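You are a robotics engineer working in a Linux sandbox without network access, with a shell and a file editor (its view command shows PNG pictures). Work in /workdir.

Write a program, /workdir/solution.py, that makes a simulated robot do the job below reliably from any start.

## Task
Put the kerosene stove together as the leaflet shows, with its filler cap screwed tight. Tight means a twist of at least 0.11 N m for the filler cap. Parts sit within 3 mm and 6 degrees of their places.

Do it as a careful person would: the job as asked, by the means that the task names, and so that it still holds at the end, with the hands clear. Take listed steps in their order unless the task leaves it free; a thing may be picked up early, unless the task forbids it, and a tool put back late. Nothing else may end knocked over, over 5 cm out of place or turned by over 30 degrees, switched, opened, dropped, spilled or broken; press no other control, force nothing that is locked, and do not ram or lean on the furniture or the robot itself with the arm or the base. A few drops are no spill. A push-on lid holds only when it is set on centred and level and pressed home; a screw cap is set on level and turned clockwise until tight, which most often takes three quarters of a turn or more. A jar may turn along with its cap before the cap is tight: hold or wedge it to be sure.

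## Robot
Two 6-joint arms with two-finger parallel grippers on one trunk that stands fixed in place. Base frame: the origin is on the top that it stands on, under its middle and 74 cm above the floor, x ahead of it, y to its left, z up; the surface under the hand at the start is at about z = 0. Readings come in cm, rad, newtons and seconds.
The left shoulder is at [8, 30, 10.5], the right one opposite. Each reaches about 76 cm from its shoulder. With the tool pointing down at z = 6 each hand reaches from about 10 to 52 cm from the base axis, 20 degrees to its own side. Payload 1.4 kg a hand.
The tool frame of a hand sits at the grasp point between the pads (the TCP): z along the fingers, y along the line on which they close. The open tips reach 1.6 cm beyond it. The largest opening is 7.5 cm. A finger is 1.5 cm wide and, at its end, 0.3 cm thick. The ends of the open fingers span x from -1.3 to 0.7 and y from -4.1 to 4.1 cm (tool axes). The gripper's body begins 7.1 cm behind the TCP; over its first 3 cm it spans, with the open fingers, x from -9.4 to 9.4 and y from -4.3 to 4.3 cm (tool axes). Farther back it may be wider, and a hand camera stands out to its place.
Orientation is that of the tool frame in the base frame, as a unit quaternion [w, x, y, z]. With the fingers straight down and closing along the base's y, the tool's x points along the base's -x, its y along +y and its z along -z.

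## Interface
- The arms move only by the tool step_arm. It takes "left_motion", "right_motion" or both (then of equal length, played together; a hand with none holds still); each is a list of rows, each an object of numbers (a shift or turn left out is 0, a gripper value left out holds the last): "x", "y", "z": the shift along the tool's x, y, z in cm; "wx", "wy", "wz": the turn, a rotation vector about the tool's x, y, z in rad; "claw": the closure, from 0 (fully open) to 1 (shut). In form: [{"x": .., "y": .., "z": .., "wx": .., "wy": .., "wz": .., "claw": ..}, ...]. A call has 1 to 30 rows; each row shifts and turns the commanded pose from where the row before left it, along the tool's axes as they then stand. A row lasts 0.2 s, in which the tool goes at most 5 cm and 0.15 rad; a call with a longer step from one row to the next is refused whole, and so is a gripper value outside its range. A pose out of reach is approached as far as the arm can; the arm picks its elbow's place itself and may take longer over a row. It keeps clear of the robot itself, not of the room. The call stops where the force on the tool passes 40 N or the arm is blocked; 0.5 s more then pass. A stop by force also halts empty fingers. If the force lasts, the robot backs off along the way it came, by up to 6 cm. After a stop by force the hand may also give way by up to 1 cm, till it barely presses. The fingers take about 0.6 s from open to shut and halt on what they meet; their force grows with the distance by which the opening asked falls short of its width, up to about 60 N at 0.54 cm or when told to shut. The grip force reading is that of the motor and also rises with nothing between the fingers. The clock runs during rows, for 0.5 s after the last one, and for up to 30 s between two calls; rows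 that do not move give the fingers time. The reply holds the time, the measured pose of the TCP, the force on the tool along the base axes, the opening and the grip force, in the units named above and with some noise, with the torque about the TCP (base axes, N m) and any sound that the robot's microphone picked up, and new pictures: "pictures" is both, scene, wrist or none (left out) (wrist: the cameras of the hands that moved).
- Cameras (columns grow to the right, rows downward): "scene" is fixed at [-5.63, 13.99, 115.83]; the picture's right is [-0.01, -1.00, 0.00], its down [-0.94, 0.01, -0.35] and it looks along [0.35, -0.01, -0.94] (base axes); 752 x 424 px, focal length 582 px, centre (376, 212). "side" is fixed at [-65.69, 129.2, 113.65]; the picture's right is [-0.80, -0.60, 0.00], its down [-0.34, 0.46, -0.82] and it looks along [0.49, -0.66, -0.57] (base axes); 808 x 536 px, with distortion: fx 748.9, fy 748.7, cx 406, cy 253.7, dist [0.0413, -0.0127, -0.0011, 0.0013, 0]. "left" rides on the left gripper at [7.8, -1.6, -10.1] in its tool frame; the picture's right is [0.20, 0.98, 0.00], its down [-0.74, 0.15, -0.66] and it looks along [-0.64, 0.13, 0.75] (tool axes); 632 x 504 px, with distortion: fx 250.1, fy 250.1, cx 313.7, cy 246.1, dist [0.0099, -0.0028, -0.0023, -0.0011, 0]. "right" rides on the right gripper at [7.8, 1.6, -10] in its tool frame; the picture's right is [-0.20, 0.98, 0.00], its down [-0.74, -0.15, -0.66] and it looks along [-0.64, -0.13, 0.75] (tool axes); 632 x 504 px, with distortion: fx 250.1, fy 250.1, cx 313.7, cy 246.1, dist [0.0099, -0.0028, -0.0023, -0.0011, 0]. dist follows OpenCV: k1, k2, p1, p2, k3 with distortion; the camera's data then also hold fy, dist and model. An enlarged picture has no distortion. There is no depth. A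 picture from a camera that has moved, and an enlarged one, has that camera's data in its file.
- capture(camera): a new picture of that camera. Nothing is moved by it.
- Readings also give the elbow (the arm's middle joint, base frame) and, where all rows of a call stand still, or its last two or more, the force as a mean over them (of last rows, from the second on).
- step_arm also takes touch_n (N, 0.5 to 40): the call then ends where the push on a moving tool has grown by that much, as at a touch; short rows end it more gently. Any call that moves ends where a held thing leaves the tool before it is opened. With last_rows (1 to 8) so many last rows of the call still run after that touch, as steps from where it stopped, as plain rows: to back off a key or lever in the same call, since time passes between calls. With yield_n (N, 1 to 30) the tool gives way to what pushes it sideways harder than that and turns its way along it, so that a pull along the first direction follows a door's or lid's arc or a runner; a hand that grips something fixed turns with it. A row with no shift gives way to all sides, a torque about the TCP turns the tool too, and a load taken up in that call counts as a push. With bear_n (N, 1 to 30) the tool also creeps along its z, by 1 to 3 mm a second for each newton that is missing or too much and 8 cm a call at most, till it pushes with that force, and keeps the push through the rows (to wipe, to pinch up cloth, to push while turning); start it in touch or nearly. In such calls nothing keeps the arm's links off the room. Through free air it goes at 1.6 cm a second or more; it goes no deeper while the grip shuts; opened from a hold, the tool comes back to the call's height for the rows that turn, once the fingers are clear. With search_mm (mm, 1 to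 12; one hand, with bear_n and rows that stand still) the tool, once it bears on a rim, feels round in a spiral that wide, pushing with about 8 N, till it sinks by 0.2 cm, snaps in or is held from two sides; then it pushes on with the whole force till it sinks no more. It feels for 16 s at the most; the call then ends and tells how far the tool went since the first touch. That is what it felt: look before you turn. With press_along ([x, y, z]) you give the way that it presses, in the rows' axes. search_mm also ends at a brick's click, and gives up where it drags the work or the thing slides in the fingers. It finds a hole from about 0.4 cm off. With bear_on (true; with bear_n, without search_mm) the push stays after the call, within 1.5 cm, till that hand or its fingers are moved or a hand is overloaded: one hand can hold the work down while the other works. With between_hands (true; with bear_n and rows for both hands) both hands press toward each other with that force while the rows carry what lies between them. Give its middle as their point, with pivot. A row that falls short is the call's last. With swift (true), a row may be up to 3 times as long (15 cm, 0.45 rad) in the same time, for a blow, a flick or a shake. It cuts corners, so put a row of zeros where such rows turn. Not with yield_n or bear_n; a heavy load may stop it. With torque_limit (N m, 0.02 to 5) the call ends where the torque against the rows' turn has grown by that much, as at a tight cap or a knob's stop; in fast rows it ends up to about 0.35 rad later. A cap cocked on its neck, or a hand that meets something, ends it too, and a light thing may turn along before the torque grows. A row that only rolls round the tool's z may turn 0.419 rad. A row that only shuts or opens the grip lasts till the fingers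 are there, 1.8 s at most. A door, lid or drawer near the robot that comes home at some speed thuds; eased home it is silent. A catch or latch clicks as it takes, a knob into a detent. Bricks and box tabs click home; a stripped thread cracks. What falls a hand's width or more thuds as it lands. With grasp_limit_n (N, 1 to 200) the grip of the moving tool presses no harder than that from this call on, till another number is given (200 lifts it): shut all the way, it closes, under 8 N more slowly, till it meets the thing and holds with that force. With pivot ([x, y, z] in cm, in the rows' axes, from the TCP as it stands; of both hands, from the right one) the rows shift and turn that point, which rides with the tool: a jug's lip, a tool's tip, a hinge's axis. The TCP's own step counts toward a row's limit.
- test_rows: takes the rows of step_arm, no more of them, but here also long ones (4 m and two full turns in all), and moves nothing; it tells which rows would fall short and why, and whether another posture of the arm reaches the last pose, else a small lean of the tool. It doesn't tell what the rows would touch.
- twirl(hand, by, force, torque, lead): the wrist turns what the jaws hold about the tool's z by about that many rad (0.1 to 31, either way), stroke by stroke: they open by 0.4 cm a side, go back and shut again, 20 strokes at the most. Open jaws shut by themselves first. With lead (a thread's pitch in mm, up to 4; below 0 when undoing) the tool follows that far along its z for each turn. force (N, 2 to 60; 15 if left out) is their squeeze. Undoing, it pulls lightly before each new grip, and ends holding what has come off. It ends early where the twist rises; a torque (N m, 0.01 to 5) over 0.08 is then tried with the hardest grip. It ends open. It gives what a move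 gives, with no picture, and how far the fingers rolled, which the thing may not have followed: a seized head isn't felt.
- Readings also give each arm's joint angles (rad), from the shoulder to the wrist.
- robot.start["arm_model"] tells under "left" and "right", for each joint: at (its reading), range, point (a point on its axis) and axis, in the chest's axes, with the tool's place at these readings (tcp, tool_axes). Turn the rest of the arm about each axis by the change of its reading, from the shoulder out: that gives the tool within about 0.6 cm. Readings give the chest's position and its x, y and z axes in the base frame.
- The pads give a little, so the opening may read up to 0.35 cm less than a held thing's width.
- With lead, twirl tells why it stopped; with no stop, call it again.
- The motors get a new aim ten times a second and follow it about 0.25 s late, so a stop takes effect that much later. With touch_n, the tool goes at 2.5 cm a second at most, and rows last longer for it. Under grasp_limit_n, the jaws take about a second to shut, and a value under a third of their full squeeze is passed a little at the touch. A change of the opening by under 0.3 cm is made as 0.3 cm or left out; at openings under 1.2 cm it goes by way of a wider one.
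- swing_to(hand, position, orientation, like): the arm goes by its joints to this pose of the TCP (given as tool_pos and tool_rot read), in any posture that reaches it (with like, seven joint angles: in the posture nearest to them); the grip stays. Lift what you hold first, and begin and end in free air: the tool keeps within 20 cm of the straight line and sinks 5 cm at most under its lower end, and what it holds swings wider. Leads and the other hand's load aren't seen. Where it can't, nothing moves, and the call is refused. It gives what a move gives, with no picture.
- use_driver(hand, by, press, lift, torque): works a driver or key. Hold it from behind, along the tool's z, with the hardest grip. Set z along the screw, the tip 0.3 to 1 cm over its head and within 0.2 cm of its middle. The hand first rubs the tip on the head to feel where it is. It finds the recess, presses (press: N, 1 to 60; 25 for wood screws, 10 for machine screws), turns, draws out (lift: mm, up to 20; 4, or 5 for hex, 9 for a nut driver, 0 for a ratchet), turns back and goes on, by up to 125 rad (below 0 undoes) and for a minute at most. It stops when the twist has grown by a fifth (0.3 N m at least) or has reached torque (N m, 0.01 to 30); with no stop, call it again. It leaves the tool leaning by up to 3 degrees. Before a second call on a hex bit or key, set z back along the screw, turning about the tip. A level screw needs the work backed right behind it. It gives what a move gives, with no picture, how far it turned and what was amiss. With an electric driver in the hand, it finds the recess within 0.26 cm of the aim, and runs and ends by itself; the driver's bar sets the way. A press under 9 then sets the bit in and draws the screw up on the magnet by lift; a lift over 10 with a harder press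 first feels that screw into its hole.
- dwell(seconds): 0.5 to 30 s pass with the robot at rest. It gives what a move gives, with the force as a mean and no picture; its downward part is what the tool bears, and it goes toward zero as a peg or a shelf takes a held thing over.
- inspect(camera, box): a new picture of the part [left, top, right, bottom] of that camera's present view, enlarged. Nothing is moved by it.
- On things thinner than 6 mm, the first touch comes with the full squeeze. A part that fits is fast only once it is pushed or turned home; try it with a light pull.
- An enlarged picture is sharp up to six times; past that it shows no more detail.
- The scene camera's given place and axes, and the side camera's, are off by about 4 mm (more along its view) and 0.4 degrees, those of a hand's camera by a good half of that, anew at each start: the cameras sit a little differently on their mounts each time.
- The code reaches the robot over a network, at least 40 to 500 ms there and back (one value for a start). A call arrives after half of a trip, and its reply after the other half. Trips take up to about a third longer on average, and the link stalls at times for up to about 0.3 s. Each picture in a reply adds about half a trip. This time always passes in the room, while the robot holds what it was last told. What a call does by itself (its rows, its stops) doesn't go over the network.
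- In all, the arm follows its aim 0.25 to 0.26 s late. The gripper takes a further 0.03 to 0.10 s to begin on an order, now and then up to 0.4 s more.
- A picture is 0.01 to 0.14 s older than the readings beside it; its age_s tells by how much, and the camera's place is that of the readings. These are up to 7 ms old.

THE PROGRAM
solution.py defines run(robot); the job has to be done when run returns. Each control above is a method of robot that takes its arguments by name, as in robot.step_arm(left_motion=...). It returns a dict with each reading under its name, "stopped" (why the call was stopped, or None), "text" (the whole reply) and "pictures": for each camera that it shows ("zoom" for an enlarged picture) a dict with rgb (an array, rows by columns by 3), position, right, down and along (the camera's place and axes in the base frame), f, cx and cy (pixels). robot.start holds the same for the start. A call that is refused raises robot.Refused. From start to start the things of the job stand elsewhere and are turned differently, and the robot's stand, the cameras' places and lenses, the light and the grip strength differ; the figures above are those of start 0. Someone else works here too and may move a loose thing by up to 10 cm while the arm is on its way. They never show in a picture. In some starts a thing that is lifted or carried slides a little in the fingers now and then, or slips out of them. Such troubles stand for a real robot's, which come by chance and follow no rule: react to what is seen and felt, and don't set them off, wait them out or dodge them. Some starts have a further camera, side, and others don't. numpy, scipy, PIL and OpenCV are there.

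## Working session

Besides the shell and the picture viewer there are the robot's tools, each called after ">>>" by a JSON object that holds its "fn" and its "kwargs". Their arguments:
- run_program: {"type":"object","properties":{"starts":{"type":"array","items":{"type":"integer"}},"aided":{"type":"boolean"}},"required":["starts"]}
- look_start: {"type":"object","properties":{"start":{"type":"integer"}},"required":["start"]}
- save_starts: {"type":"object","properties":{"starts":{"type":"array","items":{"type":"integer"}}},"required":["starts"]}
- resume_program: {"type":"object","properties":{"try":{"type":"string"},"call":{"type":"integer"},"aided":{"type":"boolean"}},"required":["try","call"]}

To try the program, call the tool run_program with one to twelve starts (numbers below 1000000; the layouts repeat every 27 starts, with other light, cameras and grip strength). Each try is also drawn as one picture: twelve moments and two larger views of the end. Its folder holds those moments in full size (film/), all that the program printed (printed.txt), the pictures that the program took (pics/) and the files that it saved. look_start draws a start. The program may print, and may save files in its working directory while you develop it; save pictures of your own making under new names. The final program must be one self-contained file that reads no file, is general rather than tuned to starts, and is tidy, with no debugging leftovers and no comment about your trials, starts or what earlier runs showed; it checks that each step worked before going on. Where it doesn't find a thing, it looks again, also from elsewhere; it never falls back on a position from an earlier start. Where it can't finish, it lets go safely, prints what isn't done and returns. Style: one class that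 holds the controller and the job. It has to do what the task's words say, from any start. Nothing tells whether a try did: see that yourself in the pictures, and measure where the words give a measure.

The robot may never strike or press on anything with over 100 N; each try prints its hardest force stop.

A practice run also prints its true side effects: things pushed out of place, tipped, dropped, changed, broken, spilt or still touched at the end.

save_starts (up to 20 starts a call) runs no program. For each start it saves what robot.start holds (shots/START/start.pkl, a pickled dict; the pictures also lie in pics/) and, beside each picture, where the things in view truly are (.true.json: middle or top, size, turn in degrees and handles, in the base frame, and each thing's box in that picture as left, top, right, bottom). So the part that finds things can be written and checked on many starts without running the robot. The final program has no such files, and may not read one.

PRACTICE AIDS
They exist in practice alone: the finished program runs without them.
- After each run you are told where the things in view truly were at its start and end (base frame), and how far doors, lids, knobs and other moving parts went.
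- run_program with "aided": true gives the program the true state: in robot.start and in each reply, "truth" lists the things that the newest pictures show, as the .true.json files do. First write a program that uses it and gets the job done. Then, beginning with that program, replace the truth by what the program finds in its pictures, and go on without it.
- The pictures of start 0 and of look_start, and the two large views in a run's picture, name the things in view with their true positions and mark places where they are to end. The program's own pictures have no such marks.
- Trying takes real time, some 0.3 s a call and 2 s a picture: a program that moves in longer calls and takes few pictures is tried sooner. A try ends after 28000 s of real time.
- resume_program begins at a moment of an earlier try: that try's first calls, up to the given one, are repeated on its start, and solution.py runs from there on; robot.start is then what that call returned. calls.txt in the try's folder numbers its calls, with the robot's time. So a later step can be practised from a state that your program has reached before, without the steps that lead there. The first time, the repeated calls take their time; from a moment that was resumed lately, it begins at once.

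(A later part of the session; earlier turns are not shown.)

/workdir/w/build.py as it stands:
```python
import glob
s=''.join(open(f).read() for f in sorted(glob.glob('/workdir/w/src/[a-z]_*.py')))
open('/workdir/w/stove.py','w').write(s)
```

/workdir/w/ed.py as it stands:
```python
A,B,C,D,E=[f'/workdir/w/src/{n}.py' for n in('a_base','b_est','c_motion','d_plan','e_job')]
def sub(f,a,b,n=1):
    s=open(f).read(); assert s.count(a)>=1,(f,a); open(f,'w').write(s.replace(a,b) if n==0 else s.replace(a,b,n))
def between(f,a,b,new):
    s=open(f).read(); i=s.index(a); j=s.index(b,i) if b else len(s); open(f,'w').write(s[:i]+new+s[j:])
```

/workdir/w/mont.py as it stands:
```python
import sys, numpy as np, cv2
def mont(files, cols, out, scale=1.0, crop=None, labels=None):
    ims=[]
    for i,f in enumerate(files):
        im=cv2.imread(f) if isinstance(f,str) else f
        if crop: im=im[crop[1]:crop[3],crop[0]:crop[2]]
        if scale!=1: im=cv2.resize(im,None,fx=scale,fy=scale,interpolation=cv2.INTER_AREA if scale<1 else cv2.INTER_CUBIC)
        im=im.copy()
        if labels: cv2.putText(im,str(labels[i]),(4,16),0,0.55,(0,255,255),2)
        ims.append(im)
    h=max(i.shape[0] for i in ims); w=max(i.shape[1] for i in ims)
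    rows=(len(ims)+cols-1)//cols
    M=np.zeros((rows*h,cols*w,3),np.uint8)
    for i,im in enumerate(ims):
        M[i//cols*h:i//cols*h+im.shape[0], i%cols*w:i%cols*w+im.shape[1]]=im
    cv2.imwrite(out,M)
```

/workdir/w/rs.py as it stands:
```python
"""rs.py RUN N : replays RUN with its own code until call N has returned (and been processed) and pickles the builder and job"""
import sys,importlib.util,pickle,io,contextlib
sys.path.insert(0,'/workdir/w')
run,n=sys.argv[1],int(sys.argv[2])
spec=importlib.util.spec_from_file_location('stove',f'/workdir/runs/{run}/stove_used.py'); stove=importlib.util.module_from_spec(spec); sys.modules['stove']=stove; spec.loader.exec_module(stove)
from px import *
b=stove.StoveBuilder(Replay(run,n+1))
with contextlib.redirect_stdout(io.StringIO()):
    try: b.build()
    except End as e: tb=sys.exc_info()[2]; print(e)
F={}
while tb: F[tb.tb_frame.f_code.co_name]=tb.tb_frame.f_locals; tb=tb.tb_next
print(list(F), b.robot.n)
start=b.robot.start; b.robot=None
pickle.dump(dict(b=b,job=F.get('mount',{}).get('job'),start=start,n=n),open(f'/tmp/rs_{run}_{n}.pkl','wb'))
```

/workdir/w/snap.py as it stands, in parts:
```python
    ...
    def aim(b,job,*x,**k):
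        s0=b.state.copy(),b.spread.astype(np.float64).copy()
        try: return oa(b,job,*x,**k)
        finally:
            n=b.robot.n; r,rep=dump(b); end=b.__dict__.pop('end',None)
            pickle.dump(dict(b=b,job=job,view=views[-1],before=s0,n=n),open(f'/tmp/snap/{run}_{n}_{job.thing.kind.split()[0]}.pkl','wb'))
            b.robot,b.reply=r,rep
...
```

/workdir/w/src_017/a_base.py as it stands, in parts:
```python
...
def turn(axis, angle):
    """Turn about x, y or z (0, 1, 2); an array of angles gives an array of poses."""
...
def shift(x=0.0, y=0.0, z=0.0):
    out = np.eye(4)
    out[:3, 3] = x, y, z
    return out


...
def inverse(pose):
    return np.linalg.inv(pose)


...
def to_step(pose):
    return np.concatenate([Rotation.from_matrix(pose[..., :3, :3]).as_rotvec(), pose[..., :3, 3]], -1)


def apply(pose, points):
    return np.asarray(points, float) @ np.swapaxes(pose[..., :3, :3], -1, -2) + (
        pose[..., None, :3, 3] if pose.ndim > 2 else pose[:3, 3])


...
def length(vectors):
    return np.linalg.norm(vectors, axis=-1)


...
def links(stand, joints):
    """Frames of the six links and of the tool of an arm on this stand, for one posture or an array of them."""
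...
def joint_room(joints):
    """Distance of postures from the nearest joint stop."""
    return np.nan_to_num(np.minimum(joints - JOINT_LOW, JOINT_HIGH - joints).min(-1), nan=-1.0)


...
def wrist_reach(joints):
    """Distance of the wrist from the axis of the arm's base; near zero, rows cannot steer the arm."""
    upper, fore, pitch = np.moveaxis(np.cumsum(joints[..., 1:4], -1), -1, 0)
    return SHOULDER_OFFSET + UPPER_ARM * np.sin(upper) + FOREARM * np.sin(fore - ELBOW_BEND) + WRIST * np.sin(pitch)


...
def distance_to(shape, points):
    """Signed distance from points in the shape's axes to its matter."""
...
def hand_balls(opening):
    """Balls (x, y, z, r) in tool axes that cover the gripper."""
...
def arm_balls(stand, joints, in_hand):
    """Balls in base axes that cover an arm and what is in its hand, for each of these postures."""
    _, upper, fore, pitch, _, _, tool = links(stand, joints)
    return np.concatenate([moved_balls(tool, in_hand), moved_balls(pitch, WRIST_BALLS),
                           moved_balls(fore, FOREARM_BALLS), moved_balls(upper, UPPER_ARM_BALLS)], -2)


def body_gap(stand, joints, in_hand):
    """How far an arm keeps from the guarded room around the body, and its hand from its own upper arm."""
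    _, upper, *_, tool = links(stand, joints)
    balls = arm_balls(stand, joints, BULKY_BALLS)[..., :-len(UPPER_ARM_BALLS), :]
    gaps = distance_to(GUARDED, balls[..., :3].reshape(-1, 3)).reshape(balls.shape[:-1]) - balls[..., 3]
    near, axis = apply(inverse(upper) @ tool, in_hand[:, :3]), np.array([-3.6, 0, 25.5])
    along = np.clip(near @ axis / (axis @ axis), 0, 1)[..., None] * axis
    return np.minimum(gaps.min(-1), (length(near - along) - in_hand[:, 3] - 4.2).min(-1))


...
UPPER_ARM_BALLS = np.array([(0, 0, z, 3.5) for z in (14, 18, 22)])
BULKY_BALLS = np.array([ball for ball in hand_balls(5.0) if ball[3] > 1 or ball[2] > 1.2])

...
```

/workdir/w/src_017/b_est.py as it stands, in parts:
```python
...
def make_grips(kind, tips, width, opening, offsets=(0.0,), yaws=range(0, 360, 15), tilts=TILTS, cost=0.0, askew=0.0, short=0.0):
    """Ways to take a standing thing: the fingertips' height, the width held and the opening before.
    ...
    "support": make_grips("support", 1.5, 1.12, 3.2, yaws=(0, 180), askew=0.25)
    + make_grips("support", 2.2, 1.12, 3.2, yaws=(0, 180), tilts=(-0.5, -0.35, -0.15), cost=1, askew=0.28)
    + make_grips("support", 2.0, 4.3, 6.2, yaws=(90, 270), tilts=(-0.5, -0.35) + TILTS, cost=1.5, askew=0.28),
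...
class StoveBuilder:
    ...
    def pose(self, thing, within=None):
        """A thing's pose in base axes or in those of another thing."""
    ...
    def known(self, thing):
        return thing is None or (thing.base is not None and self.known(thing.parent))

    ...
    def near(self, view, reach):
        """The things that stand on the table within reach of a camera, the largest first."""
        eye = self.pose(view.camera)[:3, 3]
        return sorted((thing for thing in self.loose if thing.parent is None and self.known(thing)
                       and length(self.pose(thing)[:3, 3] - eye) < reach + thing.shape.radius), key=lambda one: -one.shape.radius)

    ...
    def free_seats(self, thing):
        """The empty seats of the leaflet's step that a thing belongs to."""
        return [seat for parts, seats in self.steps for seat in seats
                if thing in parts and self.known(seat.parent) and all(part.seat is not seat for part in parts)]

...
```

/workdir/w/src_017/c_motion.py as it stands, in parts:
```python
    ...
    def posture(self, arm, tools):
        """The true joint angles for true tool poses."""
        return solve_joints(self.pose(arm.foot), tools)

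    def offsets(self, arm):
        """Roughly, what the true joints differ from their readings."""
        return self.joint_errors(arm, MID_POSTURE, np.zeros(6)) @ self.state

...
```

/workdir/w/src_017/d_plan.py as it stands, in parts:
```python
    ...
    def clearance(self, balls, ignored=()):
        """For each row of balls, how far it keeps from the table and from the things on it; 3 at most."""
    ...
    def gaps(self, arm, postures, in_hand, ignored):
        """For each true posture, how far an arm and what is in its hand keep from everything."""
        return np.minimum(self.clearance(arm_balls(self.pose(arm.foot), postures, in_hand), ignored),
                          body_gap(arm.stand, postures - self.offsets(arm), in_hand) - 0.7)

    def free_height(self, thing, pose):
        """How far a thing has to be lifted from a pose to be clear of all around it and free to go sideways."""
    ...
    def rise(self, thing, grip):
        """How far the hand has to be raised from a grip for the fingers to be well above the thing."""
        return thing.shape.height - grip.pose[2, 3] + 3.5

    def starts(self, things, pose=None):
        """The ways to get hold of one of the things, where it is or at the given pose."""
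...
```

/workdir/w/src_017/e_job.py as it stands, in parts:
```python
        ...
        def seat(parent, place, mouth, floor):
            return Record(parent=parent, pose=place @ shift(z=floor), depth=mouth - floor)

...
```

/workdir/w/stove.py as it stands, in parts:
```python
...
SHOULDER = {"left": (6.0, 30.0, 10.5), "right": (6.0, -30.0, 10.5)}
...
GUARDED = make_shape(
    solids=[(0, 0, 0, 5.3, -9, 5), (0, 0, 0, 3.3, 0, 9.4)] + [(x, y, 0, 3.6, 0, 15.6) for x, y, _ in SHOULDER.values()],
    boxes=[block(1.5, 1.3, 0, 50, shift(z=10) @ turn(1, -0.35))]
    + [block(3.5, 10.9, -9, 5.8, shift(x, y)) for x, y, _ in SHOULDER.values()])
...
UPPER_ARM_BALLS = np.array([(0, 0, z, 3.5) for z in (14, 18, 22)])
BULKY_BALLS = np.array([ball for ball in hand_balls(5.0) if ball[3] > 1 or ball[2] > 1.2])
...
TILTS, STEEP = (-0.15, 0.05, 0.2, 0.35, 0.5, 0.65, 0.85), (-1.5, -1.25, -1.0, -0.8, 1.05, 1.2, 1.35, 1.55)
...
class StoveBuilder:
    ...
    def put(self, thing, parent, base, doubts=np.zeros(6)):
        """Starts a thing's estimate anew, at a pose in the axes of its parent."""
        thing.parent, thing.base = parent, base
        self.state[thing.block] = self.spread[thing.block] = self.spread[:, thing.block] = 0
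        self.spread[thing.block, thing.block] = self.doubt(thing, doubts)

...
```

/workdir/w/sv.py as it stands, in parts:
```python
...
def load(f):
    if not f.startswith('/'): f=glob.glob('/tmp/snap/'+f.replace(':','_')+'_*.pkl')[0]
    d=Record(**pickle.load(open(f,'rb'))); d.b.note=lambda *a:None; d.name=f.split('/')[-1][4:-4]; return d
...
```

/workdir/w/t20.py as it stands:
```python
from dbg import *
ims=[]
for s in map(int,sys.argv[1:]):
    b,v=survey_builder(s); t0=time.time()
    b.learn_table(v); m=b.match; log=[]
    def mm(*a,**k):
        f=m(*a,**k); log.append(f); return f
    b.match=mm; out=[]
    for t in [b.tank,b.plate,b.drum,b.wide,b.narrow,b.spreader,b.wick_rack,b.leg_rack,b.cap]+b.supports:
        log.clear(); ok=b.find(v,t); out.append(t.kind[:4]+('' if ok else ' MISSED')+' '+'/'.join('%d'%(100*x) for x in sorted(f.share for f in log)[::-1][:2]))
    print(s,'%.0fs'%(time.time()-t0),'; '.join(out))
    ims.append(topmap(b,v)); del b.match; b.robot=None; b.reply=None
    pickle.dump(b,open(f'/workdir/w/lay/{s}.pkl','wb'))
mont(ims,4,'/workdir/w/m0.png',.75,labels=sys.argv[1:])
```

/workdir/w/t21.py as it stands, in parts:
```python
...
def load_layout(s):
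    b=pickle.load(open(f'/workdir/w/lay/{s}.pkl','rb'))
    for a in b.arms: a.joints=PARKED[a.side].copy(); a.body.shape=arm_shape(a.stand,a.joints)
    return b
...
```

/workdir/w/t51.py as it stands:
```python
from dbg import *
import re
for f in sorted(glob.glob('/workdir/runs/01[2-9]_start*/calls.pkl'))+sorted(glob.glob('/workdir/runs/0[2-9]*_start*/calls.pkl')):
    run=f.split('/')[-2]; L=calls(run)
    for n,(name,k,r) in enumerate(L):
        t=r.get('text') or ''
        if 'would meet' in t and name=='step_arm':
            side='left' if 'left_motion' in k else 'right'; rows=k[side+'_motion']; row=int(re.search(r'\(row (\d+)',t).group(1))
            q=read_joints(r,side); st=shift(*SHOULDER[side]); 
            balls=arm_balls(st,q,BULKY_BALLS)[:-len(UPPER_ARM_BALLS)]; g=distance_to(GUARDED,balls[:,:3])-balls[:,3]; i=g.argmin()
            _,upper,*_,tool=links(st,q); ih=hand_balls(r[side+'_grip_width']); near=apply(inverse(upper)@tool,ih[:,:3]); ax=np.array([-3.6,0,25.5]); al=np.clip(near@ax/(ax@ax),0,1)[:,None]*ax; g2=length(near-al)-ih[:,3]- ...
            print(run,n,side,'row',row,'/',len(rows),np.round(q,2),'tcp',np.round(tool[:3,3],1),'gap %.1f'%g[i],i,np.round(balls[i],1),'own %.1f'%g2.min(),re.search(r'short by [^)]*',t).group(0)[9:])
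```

```bash
cd /workdir/w && cat > t52.py <<'EOF'
from dbg import *
R=[r for f in glob.glob('/workdir/runs/013_*/body.pkl') for r in pickle.load(open(f,'rb'))]
rows=[]
for side,q,t in R:
    ok='every row' in t or 'another posture' in t; bad='no clear posture' in t
    if not(ok or bad): continue
    st=shift(*SHOULDER[side]); ih=hand_balls(7.5); bb=np.array([b for b in ih if b[3]>1 or b[2]>1.2])
    balls=arm_balls(st,q,bb)[:-len(UPPER_ARM_BALLS)]; g=distance_to(GUARDED,balls[:,:3])-balls[:,3]
    _,upper,*_,tool=links(st,q); near=apply(inverse(upper)@tool,ih[:,:3]); ax=np.array([-3.6,0,25.5]); al=np.clip(near@ax/(ax@ax),0,1)[:,None]*ax; g2=length(near-al)-ih[:,3]-4.2
    rows.append((ok,'every row' in t,g.min(),g2.min(),g.argmin(),g2.argmin(),*near[g2.argmin()],*ih[g2.argmin()]))
r=np.array(rows); print(len(r),r[:,0].mean())
for name,i,j in(('guard',2,3),('own',3,2)):
    m=r[:,j]>2.5; print(name)
    for lo in np.arange(-2.5,2.5,.5):
        k=m&(r[:,i]>=lo)&(r[:,i]<lo+.5); print('  %.1f ok %d (direct %d) bad %d'%(lo,r[k,0].sum(),r[k,1].sum(),(1-r[k,0]).sum()))
k=(r[:,2]>2)&(abs(r[:,3]-.5)<1.2)
for x in r[k][r[k,3].argsort()]: print(int(x[0]),'%.1f'%x[3],x[6:9].round(1),x[9:].round(1))
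EOF
python3 t52.py | head -90
```

```text
2800 0.7207142857142858
guard
  -2.5 ok 1 (direct 0) bad 42
  -2.0 ok 3 (direct 1) bad 44
  -1.5 ok 7 (direct 1) bad 58
  -1.0 ok 14 (direct 7) bad 50
  -0.5 ok 27 (direct 13) bad 48
  0.0 ok 60 (direct 32) bad 38
  0.5 ok 64 (direct 40) bad 9
  1.0 ok 95 (direct 52) bad 3
  1.5 ok 83 (direct 56) bad 2
  2.0 ok 89 (direct 62) bad 0
own
  -2.5 ok 0 (direct 0) bad 0
  -2.0 ok 0 (direct 0) bad 0
  -1.5 ok 0 (direct 0) bad 1
  -1.0 ok 0 (direct 0) bad 0
  -0.5 ok 1 (direct 0) bad 2
  0.0 ok 7 (direct 6) bad 2
  0.5 ok 14 (direct 12) bad 3
  1.0 ok 21 (direct 17) bad 0
  1.5 ok 21 (direct 16) bad 0
  2.0 ok 27 (direct 24) bad 0
0 -0.6 [ 3.5 -2.9  9.3] [  8.5   1.7 -10.9   2. ]
0 -0.4 [ 4.1 -1.3 11.3] [  8.5   1.7 -10.9   2. ]
0 -0.2 [ 4.7 -1.5 -1.7] [-0.4 -5.  -6.8  1.2]
1 -0.2 [ 2.9  3.5 -3.9] [  8.5  -1.7 -10.9   2. ]
0 -0.2 [ 3.6 -1.1 -2. ] [0.6 4.  0.4 0.2]
0 -0.1 [ 3.4  0.6 -2.5] [0.6 4.  0.4 0.2]
0 -0.1 [ 4.6  0.2 10.9] [  8.5  -1.7 -10.9   2. ]
0 -0.1 [ 3.8 -0.7 -2.3] [ 0.4 -4.2 -1.8  0.4]
1 -0.1 [ 4.6 -1.3  9.9] [  8.5  -1.7 -10.9   2. ]
0 -0.1 [ 5.3  1.1 -3. ] [  8.5   1.7 -10.9   2. ]
0 -0.0 [ 5.  -1.2  8. ] [  8.5  -1.7 -10.9   2. ]
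1 0.0 [ 4.5 -1.9 10.1] [  8.5   1.7 -10.9   2. ]
0 0.0 [ 3.5 -1.  -2.7] [ 0.5 -4.  -0.2  0.3]
1 0.1 [ 4.9  0.1 10.1] [  8.5  -1.7 -10.9   2. ]
0 0.2 [ 4.9  0.2 11. ] [  8.5  -1.7 -10.9   2. ]
1 0.2 [ 4.6  1.6 11.7] [  8.5  -1.7 -10.9   2. ]
0 0.2 [ 4.3 -2.6 11.4] [  8.5   1.7 -10.9   2. ]
0 0.3 [ 5.   1.1 -2.7] [-0.4  5.  -6.8  1.2]
1 0.3 [ 5.2 -0.3  9.7] [  8.5  -1.7 -10.9   2. ]
1 0.4 [ 5.4 -0.1  8.9] [  8.5  -1.7 -10.9   2. ]
0 0.4 [ 4.   2.  -2.1] [ 0.5 -4.  -0.2  0.3]
1 0.4 [ 4.7 -1.4 -4.4] [  8.5   1.7 -10.9   2. ]
0 0.4 [ 5.1 -0.2 -2.1] [-0.   4.6 -4.   0.8]
0 0.4 [ 5.4  1.1 -1.5] [-0.3 -4.8 -5.3  1.1]
1 0.5 [ 6.6 -0.6  0.9] [  8.5  -1.7 -10.9   2. ]
0 0.5 [ 5.3  0.3 -2.7] [-0.4 -5.  -6.8  1.2]
1 0.5 [ 4.2 -4.3 -3. ] [  8.5   1.7 -10.9   2. ]
1 0.5 [ 6.2 -1.2 -2.2] [  8.5   1.7 -10.9   2. ]
1 0.6 [ 5.3  1.5 -3.9] [  8.5  -1.7 -10.9   2. ]
1 0.6 [ 4.7  0.3 -1.7] [0.6 3.9 1.4 0.2]
1 0.7 [ 3.7  2.9 -1.9] [0.6 4.  0.4 0.2]
0 0.7 [ 5.3 -1.3 -2.5] [-1.6 -4.8 -5.3  1.1]
1 0.7 [ 3.6 -1.4 -5.7] [  8.5   1.7 -10.9   2. ]
1 0.7 [ 5.9 -1.1  7.1] [  8.5   1.7 -10.9   2. ]
0 0.8 [ 5.9  0.3 -1.7] [-6.8  5.  -6.8  1.2]
0 0.8 [ 5.4 -0.4 -3.1] [-8.4 -5.  -6.8  1.2]
1 0.8 [ 5.1 -2.7 -2.5] [-0.4 -5.  -6.8  1.2]
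0 0.8 [ 4.1  2.  -4.3] [-0.4  5.  -6.8  1.2]
1 0.8 [ 5.2  3.9 -2.7] [  8.5  -1.7 -10.9   2. ]
1 0.8 [ 5.5 -0.5 10.9] [  8.5   1.7 -10.9   2. ]
1 0.9 [ 6.8  1.3 -1.3] [  8.5  -1.7 -10.9   2. ]
1 0.9 [ 6.8  0.1 -2. ] [  8.5   1.7 -10.9   2. ]
1 0.9 [ 5.2  2.9 10. ] [  8.5  -1.7 -10.9   2. ]
1 0.9 [6.1 0.1 7.8] [  8.5  -1.7 -10.9   2. ]
1 0.9 [ 5.8 -4.  -0.8] [  8.5   1.7 -10.9   2. ]
1 1.0 [ 5.7 -1.  10.5] [  8.5  -1.7 -10.9   2. ]
1 1.0 [ 5.9 -3.8 -1.7] [  8.5   1.7 -10.9   2. ]
1 1.0 [ 6.  -0.7 -1.6] [-0.3  4.8 -5.3  1.1]
1 1.0 [ 5.3  2.1 11.3] [  8.5  -1.7 -10.9   2. ]
1 1.0 [ 5.   0.1 -1.9] [0.6 3.9 1.4 0.2]
1 1.0 [ 4.5 -2.5 -1.8] [0.6 4.  1.  0.2]
1 1.0 [ 6.  -0.7 -0.8] [-4.9  4.6 -4.   0.8]
1 1.1 [ 4.8 -4.   9.5] [  8.5   1.7 -10.9   2. ]
1 1.1 [ 5.4 -4.5 -1.7] [  8.5   1.7 -10.9   2. ]
1 1.1 [ 5.3  3.8 -3.3] [  8.5  -1.7 -10.9   2. ]
1 1.1 [ 4.4 -5.4  3.8] [  8.5   1.7 -10.9   2. ]
1 1.1 [ 3.3 -6.4  1.9] [  8.5   1.7 -10.9   2. ]
1 1.1 [ 6.8 -0.2 -2.8] [  8.5  -1.7 -10.9   2. ]
1 1.1 [5.8 2.8 7.3] [  8.5  -1.7 -10.9   2. ]
1 1.1 [ 5.9 -0.2 -3. ] [-0.4 -5.  -6.8  1.2]
1 1.1 [ 5.7 -2.9 -1.7] [-0.4 -5.  -6.8  1.2]
1 1.2 [ 4.8  0.4 -4.5] [-2.  -5.  -6.8  1.2]
1 1.2 [ 6.5  3.5 -0.3] [  8.5  -1.7 -10.9   2. ]
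1 1.2 [4.9 4.1 9.7] [  8.5  -1.7 -10.9   2. ]
1 1.3 [ 6.   2.9 -0.6] [-0.4 -5.  -6.8  1.2]
1 1.3 [ 5.  -3.2 -4.5] [  8.5   1.7 -10.9   2. ]
1 1.3 [7.1 0.  3.3] [  8.5   1.7 -10.9   2. ]
```

```bash
cd /workdir/w && sed -i 's/ih=hand_balls(r\[side+._grip_width.\])/ih=hand_balls(7.5)/; s/balls=arm_balls(st,q,BULKY_BALLS)/balls=arm_balls(st,q,np.array([b for b in hand_balls(7.5) if b[3]>1 or b[2]>1.2]))/' t51.py && python3 t51.py | awk '{print $1,$2,$4,$5,$7}' > /tmp/a.txt; python3 t51.py | sed 's/.*gap/gap/; s/\[.*\]//' > /tmp/b.txt; paste /tmp/a.txt /tmp/b.txt | awk 'NR<20||NR>38'; (python3 rs.py 017_start26 526 & python3 rs.py 017_start47 405; wait; python3 rs.py 017_start13 367 & python3 rs.py 017_start27 367; wait)
```

```text
012_start16 391 row 2 4	gap 0.6 45  own -1.4 1.6 cm and 0.017 rad
012_start16 408 row 18 19	gap 0.9 47  own -0.6 1.3 cm and 0.052 rad
012_start22 21 row 23 24	gap 0.7 18  own 22.9 1.4 cm and 0.035 rad
012_start22 41 row 25 26	gap 1.3 18  own 23.1 2.5 cm and 0.07 rad
012_start22 61 row 25 26	gap 1.4 18  own 23.0 2.5 cm and 0.07 rad
012_start3 345 row 3 5	gap -0.3 24  own 0.7 0.4 cm and 0.0 rad
012_start3 364 row 2 4	gap -0.2 24  own 0.5 0.6 cm and 0.0 rad
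012_start3 383 row 2 4	gap -0.0 24  own 0.6 0.4 cm and 0.0 rad
014_start16 656 row 1 1	gap 1.7 24  own -0.8 0.3 cm and 0.017 rad
014_start16 659 row 1 5	gap 1.5 24  own -0.9 0.6 cm and 0.0 rad
014_start16 662 row 1 30	gap 1.3 24  own -1.2 1.3 cm and 0.0 rad
017_start2 462 row 1 4	gap -0.0 25  own 0.7 0.9 cm and 0.035 rad
017_start2 482 row 1 4	gap 0.1 25  own 0.8 0.8 cm and 0.017 rad
017_start2 505 row 3 5	gap 1.6 19  own 23.3 0.9 cm and 0.0 rad
017_start2 529 row 1 3	gap 1.7 19  own 26.0 1.9 cm and 0.035 rad
017_start26 529 row 5 5	gap 0.6 25  own -1.0 0.8 cm and 0.035 rad
017_start26 545 row 15 16	gap 1.0 19  own -0.2 0.7 cm and 0.017 rad
017_start26 548 row 2 5	gap 1.1 25  own -0.7 1.1 cm and 0.0 rad
017_start26 561 row 15 16	gap 0.8 19  own -0.2 1.2 cm and 0.035 rad
017_start26 721 row 15 16	gap 1.5 19  own -0.0 0.6 cm and 0.017 rad
017_start26 724 row 1 5	gap 1.5 19  own -0.1 0.7 cm and 0.0 rad
017_start30 476 row 4 4	gap -0.1 25  own 0.9 0.3 cm and 0.0 rad
017_start30 494 row 2 4	gap 0.2 23  own 3.7 1.0 cm and 0.017 rad
017_start30 512 row 3 4	gap 0.3 25  own 2.3 0.5 cm and 0.0 rad
017_start30 530 row 3 4	gap 0.4 25  own 1.0 0.9 cm and 0.0 rad
017_start30 548 row 3 4	gap -0.0 25  own 1.2 0.5 cm and 0.0 rad
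017_start30 566 row 3 4	gap 0.1 18  own 0.9 0.9 cm and 0.0 rad
['<module>', 'build', 'complete', 'recover', 'hand_view', 'f'] 409
['<module>', 'build', 'finish', 'withdraw', 'lift', 'glide', 'move', 'order', 'f'] 528
['<module>', 'build', 'complete', 'mount', 'take', 'approach', 'travel', 'swing', 'order', 'f'] 368
['<module>', 'build', 'complete', 'mount', 'take', 'approach', 'travel', 'move', 'order', 'f'] 368
```

```bash
cd /workdir/w && sed -i 's/^with contextlib/b.finish=lambda: None\nwith contextlib/; s/^start=b.robot.start; /del b.finish; start=b.robot.start; /' rs.py && sed -i 's/runs=sorted(glob.glob(f.\/workdir\/runs\/\*_start{s}\/calls.pkl.))/runs=sorted((f for f in glob.glob("\/workdir\/runs\/0[1-9]*_start*\/calls.pkl") if int(f.split("start")[1].split("\/")[0])%27==s and os.path.exists(f[:-9]+"stove_used.py") and f.split("\/")[3][:3] not in ("015","016")),reverse=True) or sorted(glob.glob(f"\/workdir\/runs\/*_start{s}\/calls.pkl"))/' dbg.py && python3 t20.py 20 25 26 2>&1 | grep -v "^\[" | cut -c1-170; cat > t53.py <<'EOF'
from t21 import *
r=np.random.default_rng(0)
def best(b,t,arm,wide):
    N=6000; P=b.pose(t); out=[]
    for op,yaws in (((2.4,(0,np.pi)),(5.6,(np.pi/2,-np.pi/2)))):
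        tilt=r.uniform(-.8,1.2,N); tips=r.uniform(1.3,2.6,N); a=r.uniform(-.3,.3,(2,N)); off=r.uniform(-1,1,N)*(1.3 if op<3 else 0)*wide
        T=np.array([shift(o,0,h+.9*np.cos(x)+.7*abs(np.sin(x))) for o,h,x in zip(off,tips,tilt)])
        T=turn(2,r.choice(yaws,N)+a[0])@T@turn(1,np.pi-tilt)@turn(0,a[1])@shift(z=-.7)
        hb=hand_balls(op); q=np.array([b.posture(arm,shift(z=h)@P@T) for h in (0,2,4.5)]); room=joint_room(q-b.offsets(arm)).min(0); k=np.flatnonzero(room>.05)
        if not len(k): continue
        q=q[:,k]; own=(distance_to(t.shape,apply(T[k],hb[:,:3]).reshape(-1,3)).reshape(len(k),-1)-hb[:,3]).min(1)
        c=b.clearance(arm_balls(b.pose(arm.foot),q,hb),[t]+[x.body for x in b.arms]).min(0); g=body_gap(arm.stand,q-b.offsets(arm),hb).min(0)
        m=np.where((own>.1)&(c>.15)&(wrist_reach(q).min(0)>6.5),g,-9); i=m.argmax(); j=k[i]
        out.append((round(m[i],1),op,round(tilt[j],1),round(tips[j],1),round(off[j],1),a[:,j].round(1).tolist()))
    return max(out) if out else (-9,)
for s in map(int,sys.argv[1:]):
    b=load_layout(s); b.note=lambda *a:None
    for things,seats in b.steps[:8]:
        for t,se in zip(things,seats): b.put(t,se.parent,se.pose); t.seat=se
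    for t in b.supports:
        if not b.known(t): print(s,'unknown'); continue
        c=min([min(x.min() for x in st.costs) for st in b.starts([t])]+[99])
        if c>9:
            print(s,to_step(b.pose(t))[2:5].round(1),'cost %.0f'%c,[(a.side[0],best(b,t,a,1)) for a in b.arms],flush=True)
EOF
python3 t53.py $(seq 0 13) > /tmp/a.txt & python3 t53.py $(seq 14 26) > /tmp/b.txt; wait; cat /tmp/a.txt /tmp/b.txt | sed 's/np.float64//g'
```

```text
20 5s tank 80; plat 79; drum 46/26; wide 63/33; narr 76; spre 83; wick 65/46; leg  73/46; cap 76; supp 72/46; supp 73/72; supp 72/46
25 4s tank 81; plat 84; drum 45/27; wide 63/27; narr 86; spre 84; wick 60/45; leg  68/38; cap 72/30; supp 76; supp 83; supp 73/0
26 5s tank 87; plat 88; drum 53/49; wide 79; narr 90; spre 91; wick 67/50; leg  75; cap 85; supp 72/72; supp 73/67; supp 67/0
26 [ 1.6 12.9 31.1] cost 99 [('l', ((0.5), 2.4, (-0.4), (2.1), (1.2), [-0.2, -0.2])), ('r', ((0.4), 2.4, (0.9), (2.6), (-0.7), [0.3, -0.2]))]
```

```bash
cd /workdir/w && python3 - <<'EOF'
from ed import *
sub(A,'arm_balls(stand, joints, BULKY_BALLS)','arm_balls(stand, joints, in_hand[BULKY_BALLS])')
sub(A,'BULKY_BALLS = np.array([ball for ball in hand_balls(5.0) if ball[3] > 1 or ball[2] > 1.2])','BULKY_BALLS = [k for k, ball in enumerate(hand_balls(0)) if ball[3] > 1 or ball[2] > 1.2]')
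EOF
python3 build.py; sed -i 's/hand_balls(7.5)/hand_balls(r[side+"_grip_width"])/g' t51.py;  python3 t51.py | sed 's/\[[^]]*\]//' | sed 's/  */ /g' | awk 'NR<19||NR>38' | cut -c1-150; python3 t53.py 26 | sed 's/np.float64//g'; python3 t21.py 26 3 2 16
```

```text
012_start16 391 left row 2 / 4 tcp [15.9 34.4 6.7] gap 2.0 5 [11.4 35.6 14.8 2.2] own 0.8 1.6 cm and 0.017 rad
012_start16 408 left row 18 / 19 tcp [15.2 35.9 7.8] gap 2.3 8 [13.1 34.1 15.7 2.2] own 1.5 1.3 cm and 0.052 rad
012_start22 21 right row 23 / 24 tcp [ 8.3 17.6 7.5] gap 0.5 18 [ 7.8 20.4 6.5 0.2] own 22.9 1.4 cm and 0.035 rad
012_start22 41 right row 25 / 26 tcp [10. 18.3 7.9] gap 1.1 18 [ 9.6 21.2 7. 0.2] own 23.1 2.5 cm and 0.07 rad
012_start22 61 right row 25 / 26 tcp [ 9. 18.4 8. ] gap 1.1 18 [ 8.7 21.2 7.1 0.2] own 23.0 2.5 cm and 0.07 rad
012_start3 345 left row 3 / 5 tcp [ 7.1 44. 4.8] gap 1.7 24 [ 8.2 42.7 3.3 0.2] own 1.7 0.4 cm and 0.0 rad
012_start3 364 left row 2 / 4 tcp [ 7.2 43.6 5.1] gap 1.2 24 [ 8.3 42.3 3.6 0.2] own 1.5 0.6 cm and 0.0 rad
012_start3 383 left row 2 / 4 tcp [ 7.4 43.7 4.9] gap 1.4 24 [ 8.5 42.4 3.4 0.2] own 1.5 0.4 cm and 0.0 rad
014_start16 656 left row 1 / 1 tcp [14.9 34.1 3.3] gap 3.4 24 [13. 33.1 2.3 0.2] own 0.9 0.3 cm and 0.017 rad
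014_start16 659 left row 1 / 5 tcp [14.7 34.1 3.4] gap 2.7 24 [12.4 32.7 2.5 0.2] own 0.6 0.6 cm and 0.0 rad
014_start16 662 left row 1 / 30 tcp [14.5 33.9 4.1] gap 2.5 24 [12.1 32.5 3.3 0.2] own 0.3 1.3 cm and 0.0 rad
017_start2 462 right row 1 / 4 tcp [ 9. -16.8 7.4] gap 0.3 25 [ 6.3 -18.7 5.9 0.2] own 1.2 0.9 cm and 0.035 rad
017_start2 482 right row 1 / 4 tcp [ 9.1 -16.6 7.6] gap 0.4 25 [ 6.5 -18.7 6.1 0.2] own 1.3 0.8 cm and 0.017 rad
017_start2 505 left row 3 / 5 tcp [ 8.4 -17.5 6.5] gap -0.2 19 [ 9.4 -19.2 5.4 0.2] own 23.3 0.9 cm and 0.0 rad
017_start2 529 left row 1 / 3 tcp [ 8.6 -17.3 4.9] gap 0.2 19 [ 8.6 -18.7 4. 0.2] own 26.0 1.9 cm and 0.035 rad
017_start26 529 left row 5 / 5 tcp [14. 32.7 7.2] gap 2.4 19 [12. 32.6 6.1 0.2] own 0.9 0.8 cm and 0.035 rad
017_start26 545 left row 15 / 16 tcp [14.5 33.7 7.3] gap 2.8 19 [12.5 33.5 6.1 0.2] own 1.6 0.7 cm and 0.017 rad
017_start26 548 left row 2 / 5 tcp [14.3 33.4 8.1] gap 2.4 19 [11.7 33.2 7.1 0.2] own 0.7 1.1 cm and 0.0 rad
017_start26 721 left row 15 / 16 tcp [14.8 32.9 7.5] gap 3.1 25 [12.6 32.4 6.7 0.2] own 1.6 0.6 cm and 0.017 rad
017_start26 724 left row 1 / 5 tcp [14.7 32.9 7.6] gap 2.6 25 [12. 32.5 6.9 0.2] own 1.0 0.7 cm and 0.0 rad
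017_start30 476 left row 4 / 4 tcp [ 7.4 43.5 4.3] gap 0.3 25 [ 5. 41.3 3. 0.2] own 0.9 0.3 cm and 0.0 rad
017_start30 494 left row 2 / 4 tcp [ 7.5 43.9 7. ] gap 0.3 25 [ 5.3 41.1 6.2 0.2] own 3.7 1.0 cm and 0.017 rad
017_start30 512 left row 3 / 4 tcp [ 7.4 43.8 4.9] gap 0.6 25 [ 4.5 41.7 4.4 0.2] own 2.3 0.5 cm and 0.0 rad
017_start30 530 left row 3 / 4 tcp [ 7.2 43.8 5.6] gap 0.8 25 [ 4.1 41.9 5.1 0.2] own 1.4 0.9 cm and 0.0 rad
017_start30 548 left row 3 / 4 tcp [ 7.6 43.6 4.8] gap 0.3 25 [ 5.1 41.4 3.5 0.2] own 1.2 0.5 cm and 0.0 rad
017_start30 566 left row 3 / 4 tcp [ 7.1 44.4 6. ] gap 0.6 18 [ 4.7 41.6 5.6 0.2] own 1.6 0.9 cm and 0.0 rad
26 23s/9s cap: l4(0.0) wick: l3(0.5) l3(0.5) l3(0.5) l3(0.3) l3(0.7) l3(0.5) l3(0.7) l3(0.7) drum: l3(0.7) wide: r4(0.8) narr: l3(0.7) spre: l3(0.7) leg: l3(0.7) l3(0.5) l3(0.5) plat: l3(0.5) supp: l3(0.7) l3(0.7) r18(0.8)>s l5(0.7)
3 13s/4s cap: l4(0.0) wick: l3(0.5) l3(0.7) l3(0.3) l3(0.7) l3(0.5) l3(0.7) l3(0.7) l3(0.7) drum: l3(0.7) wide: l3(0.8) narr: l3(0.8) spre: l2(0.7) leg: l3(0.7) l3(0.7) l2(0.5) plat: l4(0.5) supp: l6(0.7)s l5(0.5) l3(0.7)
2 16s/6s cap: r4(0.1) wick: r2(0.3) r2(0.3) r2(0.3) r2(0.3) r2(0.2) r2(0.3) r3(0.3) r2(0.5) drum: r2(0.5) wide: r3(0.7) narr: r3(0.8) spre: r2(0.5) leg: r3(0.7) r3(0.7) r3(0.7) plat: r12(0.3)> r4(0.5) supp: r5(0.7)s r3(0.7) r8(0.7)s
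16 27s/14s cap: l5(0.0) wick: l2(0.3) l2(0.5) l2(0.3) l2(0.3) l2(0.3) l2(0.3) l3(0.3) l3(0.5) drum: l2(0.5) wide: l3(0.8) narr: l3(0.7) spre: l2(0.5) leg: l3(0.7) l3(0.3) l2(0.5) plat: l4(0.5) supp: l3(0.7) l3(0.7) l14(0.3)>s l4(0.8)
```

```bash
cd /workdir/w && python3 - <<'EOF'
from ed import *
sub(A,'arm_balls(stand, joints, in_hand[BULKY_BALLS])','arm_balls(stand, joints, in_hand[:HAND_BALLS])')
sub(A,'BULKY_BALLS = [k for k, ball in enumerate(hand_balls(0)) if ball[3] > 1 or ball[2] > 1.2]','HAND_BALLS = len(hand_balls(0))')
sub(A,'in_hand[:, 3] - 4.2).min(-1))','in_hand[:, 3] - 4.45).min(-1))')
sub(D,'in_hand) - 0.7)','in_hand) - 0.85)')
sub(B,'make_grips("support", 2.2, 1.12, 3.2, yaws=(0, 180), tilts=(-0.5, -0.35, -0.15), cost=1, askew=0.28)','make_grips("support", 2.3, 1.12, 2.6, yaws=(0, 180), tilts=(-0.5, -0.35) + TILTS, cost=1.5, askew=0.28)')
EOF
python3 build.py; python3 rs.py 017_start47 405 & python3 rs.py 017_start26 526; wait; cat > t54.py <<'EOF'
from dbg import *
d=pickle.load(open('/tmp/rs_017_start47_405.pkl','rb')); b=d['b']
t=[x for x in b.legs if x.seat is None][0]; seat=b.free_seats(t)[0]; P=b.pose(seat.parent)@seat.pose; print(P[:3,3], 'lift',b.free_height(t,P), [b.offsets(a).round(2) for a in b.arms])
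for arm in b.arms:
  for tips in (7.5,9,10.6,11.8,12.4):
    for g in make_grips('leg',tips,1.4,3.0,tilts=np.arange(.3,1.31,.1)):
        T=P@turn(2,g.yaws)@g.pose; hs=(0,2.25,max(4.5,b.rise(t,g)))
        q=np.array([b.posture(arm,shift(z=h)@T) for h in hs]); room=np.nan_to_num(joint_room(q-b.offsets(arm)),nan=-9).min(0); k=np.flatnonzero(room>.0)
        if len(k):
            gap=b.gaps(arm,q[:,k],hand_balls(g.release),[t]+[x.body for x in b.arms]).min(0); m=np.minimum(gap,room[k]*10); i=m.argmax()
            if m[i]>-.3: print(arm.side,tips,'%.1f yaw %.0f room %.2f gap %.2f'%(g.tilt,np.degrees(g.yaws[k[i]]),room[k[i]],gap[i]),q[:,k[i]].round(2)[[0,2]].tolist())
EOF
python3 t54.py
```

```text
['<module>', 'build', 'complete', 'recover', 'hand_view', 'f'] 406
['<module>', 'build', 'complete', 'mount', 'take', 'approach', 'travel', 'move', 'order', 'f'] 527
[53.189 10.385  6.066] lift 11.5 [array([-0.01, -0.  ,  0.01,  0.05,  0.01, -0.02]), array([-0.01,  0.01,  0.01,  0.04, -0.05, -0.01])]
left 9 0.8 yaw 15 room 0.28 gap -0.03 [[-0.54, 0.45, 1.23, 0.84, -0.52, -0.62], [-0.54, 0.59, 0.69, 1.24, -0.52, -0.62]]
left 9 1.0 yaw 30 room 0.35 gap -0.16 [[-0.63, 0.49, 1.26, 0.84, -0.86, -0.88], [-0.63, 0.6, 0.77, 1.22, -0.86, -0.87]]
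left 10.6 0.7 yaw 0 room 0.21 gap 0.81 [[-0.48, 0.46, 1.12, 0.92, -0.28, -0.37], [-0.47, 0.62, 0.62, 1.27, -0.28, -0.37]]
left 10.6 0.8 yaw 15 room 0.28 gap 0.93 [[-0.54, 0.46, 1.15, 0.91, -0.52, -0.62], [-0.54, 0.59, 0.69, 1.24, -0.52, -0.62]]
left 10.6 0.9 yaw 15 room 0.55 gap 0.32 [[-0.57, 0.39, 1.32, 0.74, -0.59, -0.59], [-0.56, 0.46, 0.96, 1.02, -0.59, -0.59]]
left 10.6 1.0 yaw 30 room 0.35 gap 0.84 [[-0.63, 0.5, 1.18, 0.91, -0.86, -0.88], [-0.63, 0.6, 0.77, 1.22, -0.86, -0.87]]
left 10.6 1.1 yaw 30 room 0.49 gap 0.58 [[-0.66, 0.45, 1.32, 0.74, -0.95, -0.83], [-0.66, 0.5, 0.98, 1.02, -0.95, -0.83]]
left 10.6 1.2 yaw 30 room 0.40 gap 0.27 [[-0.68, 0.4, 1.45, 0.54, -1.04, -0.76], [-0.68, 0.43, 1.17, 0.81, -1.03, -0.75]]
left 10.6 1.3 yaw 30 room 0.32 gap -0.13 [[-0.7, 0.37, 1.59, 0.31, -1.12, -0.65], [-0.7, 0.37, 1.34, 0.56, -1.11, -0.64]]
left 11.8 0.7 yaw 0 room 0.21 gap 1.55 [[-0.48, 0.48, 1.05, 0.98, -0.28, -0.37], [-0.47, 0.62, 0.62, 1.27, -0.28, -0.37]]
left 11.8 0.8 yaw 15 room 0.28 gap 1.24 [[-0.54, 0.48, 1.08, 0.97, -0.52, -0.62], [-0.54, 0.59, 0.69, 1.24, -0.52, -0.62]]
left 11.8 0.9 yaw 15 room 0.55 gap 0.83 [[-0.56, 0.39, 1.26, 0.79, -0.59, -0.59], [-0.56, 0.46, 0.96, 1.02, -0.59, -0.59]]
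left 11.8 1.0 yaw 30 room 0.35 gap 1.67 [[-0.63, 0.51, 1.12, 0.96, -0.86, -0.88], [-0.63, 0.6, 0.76, 1.22, -0.86, -0.87]]
left 11.8 1.1 yaw 30 room 0.49 gap 1.45 [[-0.66, 0.45, 1.27, 0.79, -0.95, -0.83], [-0.66, 0.5, 0.98, 1.02, -0.95, -0.83]]
left 11.8 1.2 yaw 30 room 0.40 gap 1.17 [[-0.68, 0.4, 1.41, 0.59, -1.03, -0.76], [-0.68, 0.43, 1.17, 0.81, -1.03, -0.75]]
left 11.8 1.3 yaw 30 room 0.32 gap 0.83 [[-0.7, 0.37, 1.55, 0.35, -1.12, -0.65], [-0.7, 0.37, 1.34, 0.56, -1.11, -0.64]]
left 12.4 0.7 yaw 0 room 0.15 gap 1.93 [[-0.48, 0.49, 1.01, 1.01, -0.28, -0.37], [-0.47, 0.64, 0.56, 1.3, -0.28, -0.37]]
left 12.4 0.8 yaw 15 room 0.24 gap 1.34 [[-0.54, 0.49, 1.04, 1.0, -0.52, -0.62], [-0.54, 0.61, 0.65, 1.26, -0.52, -0.62]]
left 12.4 0.9 yaw 15 room 0.53 gap 0.90 [[-0.56, 0.4, 1.23, 0.82, -0.59, -0.59], [-0.56, 0.47, 0.94, 1.03, -0.59, -0.59]]
left 12.4 1.0 yaw 30 room 0.34 gap 2.06 [[-0.63, 0.51, 1.08, 0.99, -0.86, -0.88], [-0.63, 0.6, 0.75, 1.23, -0.86, -0.87]]
left 12.4 1.1 yaw 30 room 0.49 gap 1.80 [[-0.66, 0.45, 1.24, 0.81, -0.95, -0.83], [-0.66, 0.5, 0.98, 1.02, -0.95, -0.83]]
left 12.4 1.2 yaw 30 room 0.40 gap 1.47 [[-0.68, 0.4, 1.38, 0.62, -1.03, -0.76], [-0.68, 0.43, 1.17, 0.81, -1.03, -0.75]]
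left 12.4 1.3 yaw 30 room 0.32 gap 1.13 [[-0.7, 0.36, 1.53, 0.38, -1.12, -0.65], [-0.7, 0.37, 1.34, 0.56, -1.11, -0.64]]
right 7.5 1.1 yaw 60 room 0.37 gap 0.11 [[0.63, 0.63, 1.27, 0.19, -0.36, -0.18], [0.63, 0.7, 0.78, 0.61, -0.36, -0.18]]
right 7.5 1.2 yaw 75 room 0.38 gap 0.30 [[0.56, 0.68, 1.25, 0.13, -0.68, -0.3], [0.56, 0.73, 0.79, 0.54, -0.68, -0.3]]
right 7.5 1.3 yaw 75 room 0.63 gap 0.32 [[0.55, 0.65, 1.4, -0.11, -0.72, -0.23], [0.54, 0.64, 1.04, 0.26, -0.72, -0.23]]
right 9 1.0 yaw 45 room 0.04 gap -0.02 [[0.7, 0.67, 1.08, 0.41, -0.06, -0.02], [0.7, 0.84, 0.45, 0.86, -0.07, -0.03]]
right 9 1.1 yaw 60 room 0.37 gap 0.26 [[0.63, 0.63, 1.21, 0.24, -0.36, -0.18], [0.63, 0.7, 0.78, 0.61, -0.36, -0.18]]
right 9 1.2 yaw 75 room 0.38 gap 0.33 [[0.56, 0.68, 1.2, 0.18, -0.68, -0.3], [0.56, 0.73, 0.79, 0.54, -0.68, -0.3]]
right 9 1.3 yaw 75 room 0.63 gap 0.34 [[0.55, 0.64, 1.36, -0.06, -0.72, -0.23], [0.54, 0.64, 1.04, 0.26, -0.72, -0.23]]
right 10.6 1.0 yaw 45 room 0.04 gap 0.74 [[0.7, 0.68, 1.0, 0.48, -0.06, -0.02], [0.7, 0.84, 0.45, 0.86, -0.07, -0.03]]
right 10.6 1.1 yaw 45 room 0.48 gap 0.72 [[0.7, 0.59, 1.22, 0.25, -0.07, -0.02], [0.7, 0.64, 0.89, 0.53, -0.07, -0.02]]
right 10.6 1.2 yaw 45 room 0.72 gap 0.70 [[0.7, 0.53, 1.39, 0.03, -0.07, -0.01], [0.7, 0.54, 1.13, 0.29, -0.07, -0.01]]
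right 10.6 1.3 yaw 45 room 0.90 gap 0.64 [[0.7, 0.5, 1.54, -0.18, -0.07, -0.01], [0.7, 0.48, 1.31, 0.07, -0.07, -0.01]]
right 11.8 1.0 yaw 45 room 0.04 gap 1.64 [[0.7, 0.69, 0.93, 0.53, -0.06, -0.02], [0.7, 0.84, 0.45, 0.86, -0.07, -0.03]]
right 11.8 1.1 yaw 45 room 0.48 gap 1.64 [[0.7, 0.59, 1.17, 0.3, -0.07, -0.02], [0.7, 0.64, 0.89, 0.53, -0.07, -0.02]]
right 11.8 1.2 yaw 45 room 0.72 gap 1.65 [[0.7, 0.53, 1.35, 0.08, -0.07, -0.01], [0.7, 0.54, 1.13, 0.29, -0.07, -0.01]]
right 11.8 1.3 yaw 60 room 0.83 gap 1.56 [[0.61, 0.53, 1.44, -0.09, -0.4, -0.1], [0.61, 0.52, 1.24, 0.12, -0.41, -0.1]]
right 12.4 1.0 yaw 45 room 0.01 gap 2.19 [[0.7, 0.7, 0.9, 0.56, -0.06, -0.02], [0.7, 0.86, 0.41, 0.89, -0.07, -0.03]]
right 12.4 1.1 yaw 45 room 0.48 gap 2.16 [[0.7, 0.59, 1.14, 0.32, -0.07, -0.02], [0.7, 0.64, 0.89, 0.53, -0.07, -0.02]]
right 12.4 1.2 yaw 60 room 0.64 gap 2.13 [[0.62, 0.57, 1.26, 0.15, -0.39, -0.14], [0.62, 0.59, 1.05, 0.35, -0.39, -0.14]]
right 12.4 1.3 yaw 60 room 0.83 gap 2.12 [[0.61, 0.53, 1.42, -0.07, -0.4, -0.1], [0.61, 0.52, 1.24, 0.12, -0.41, -0.1]]
```

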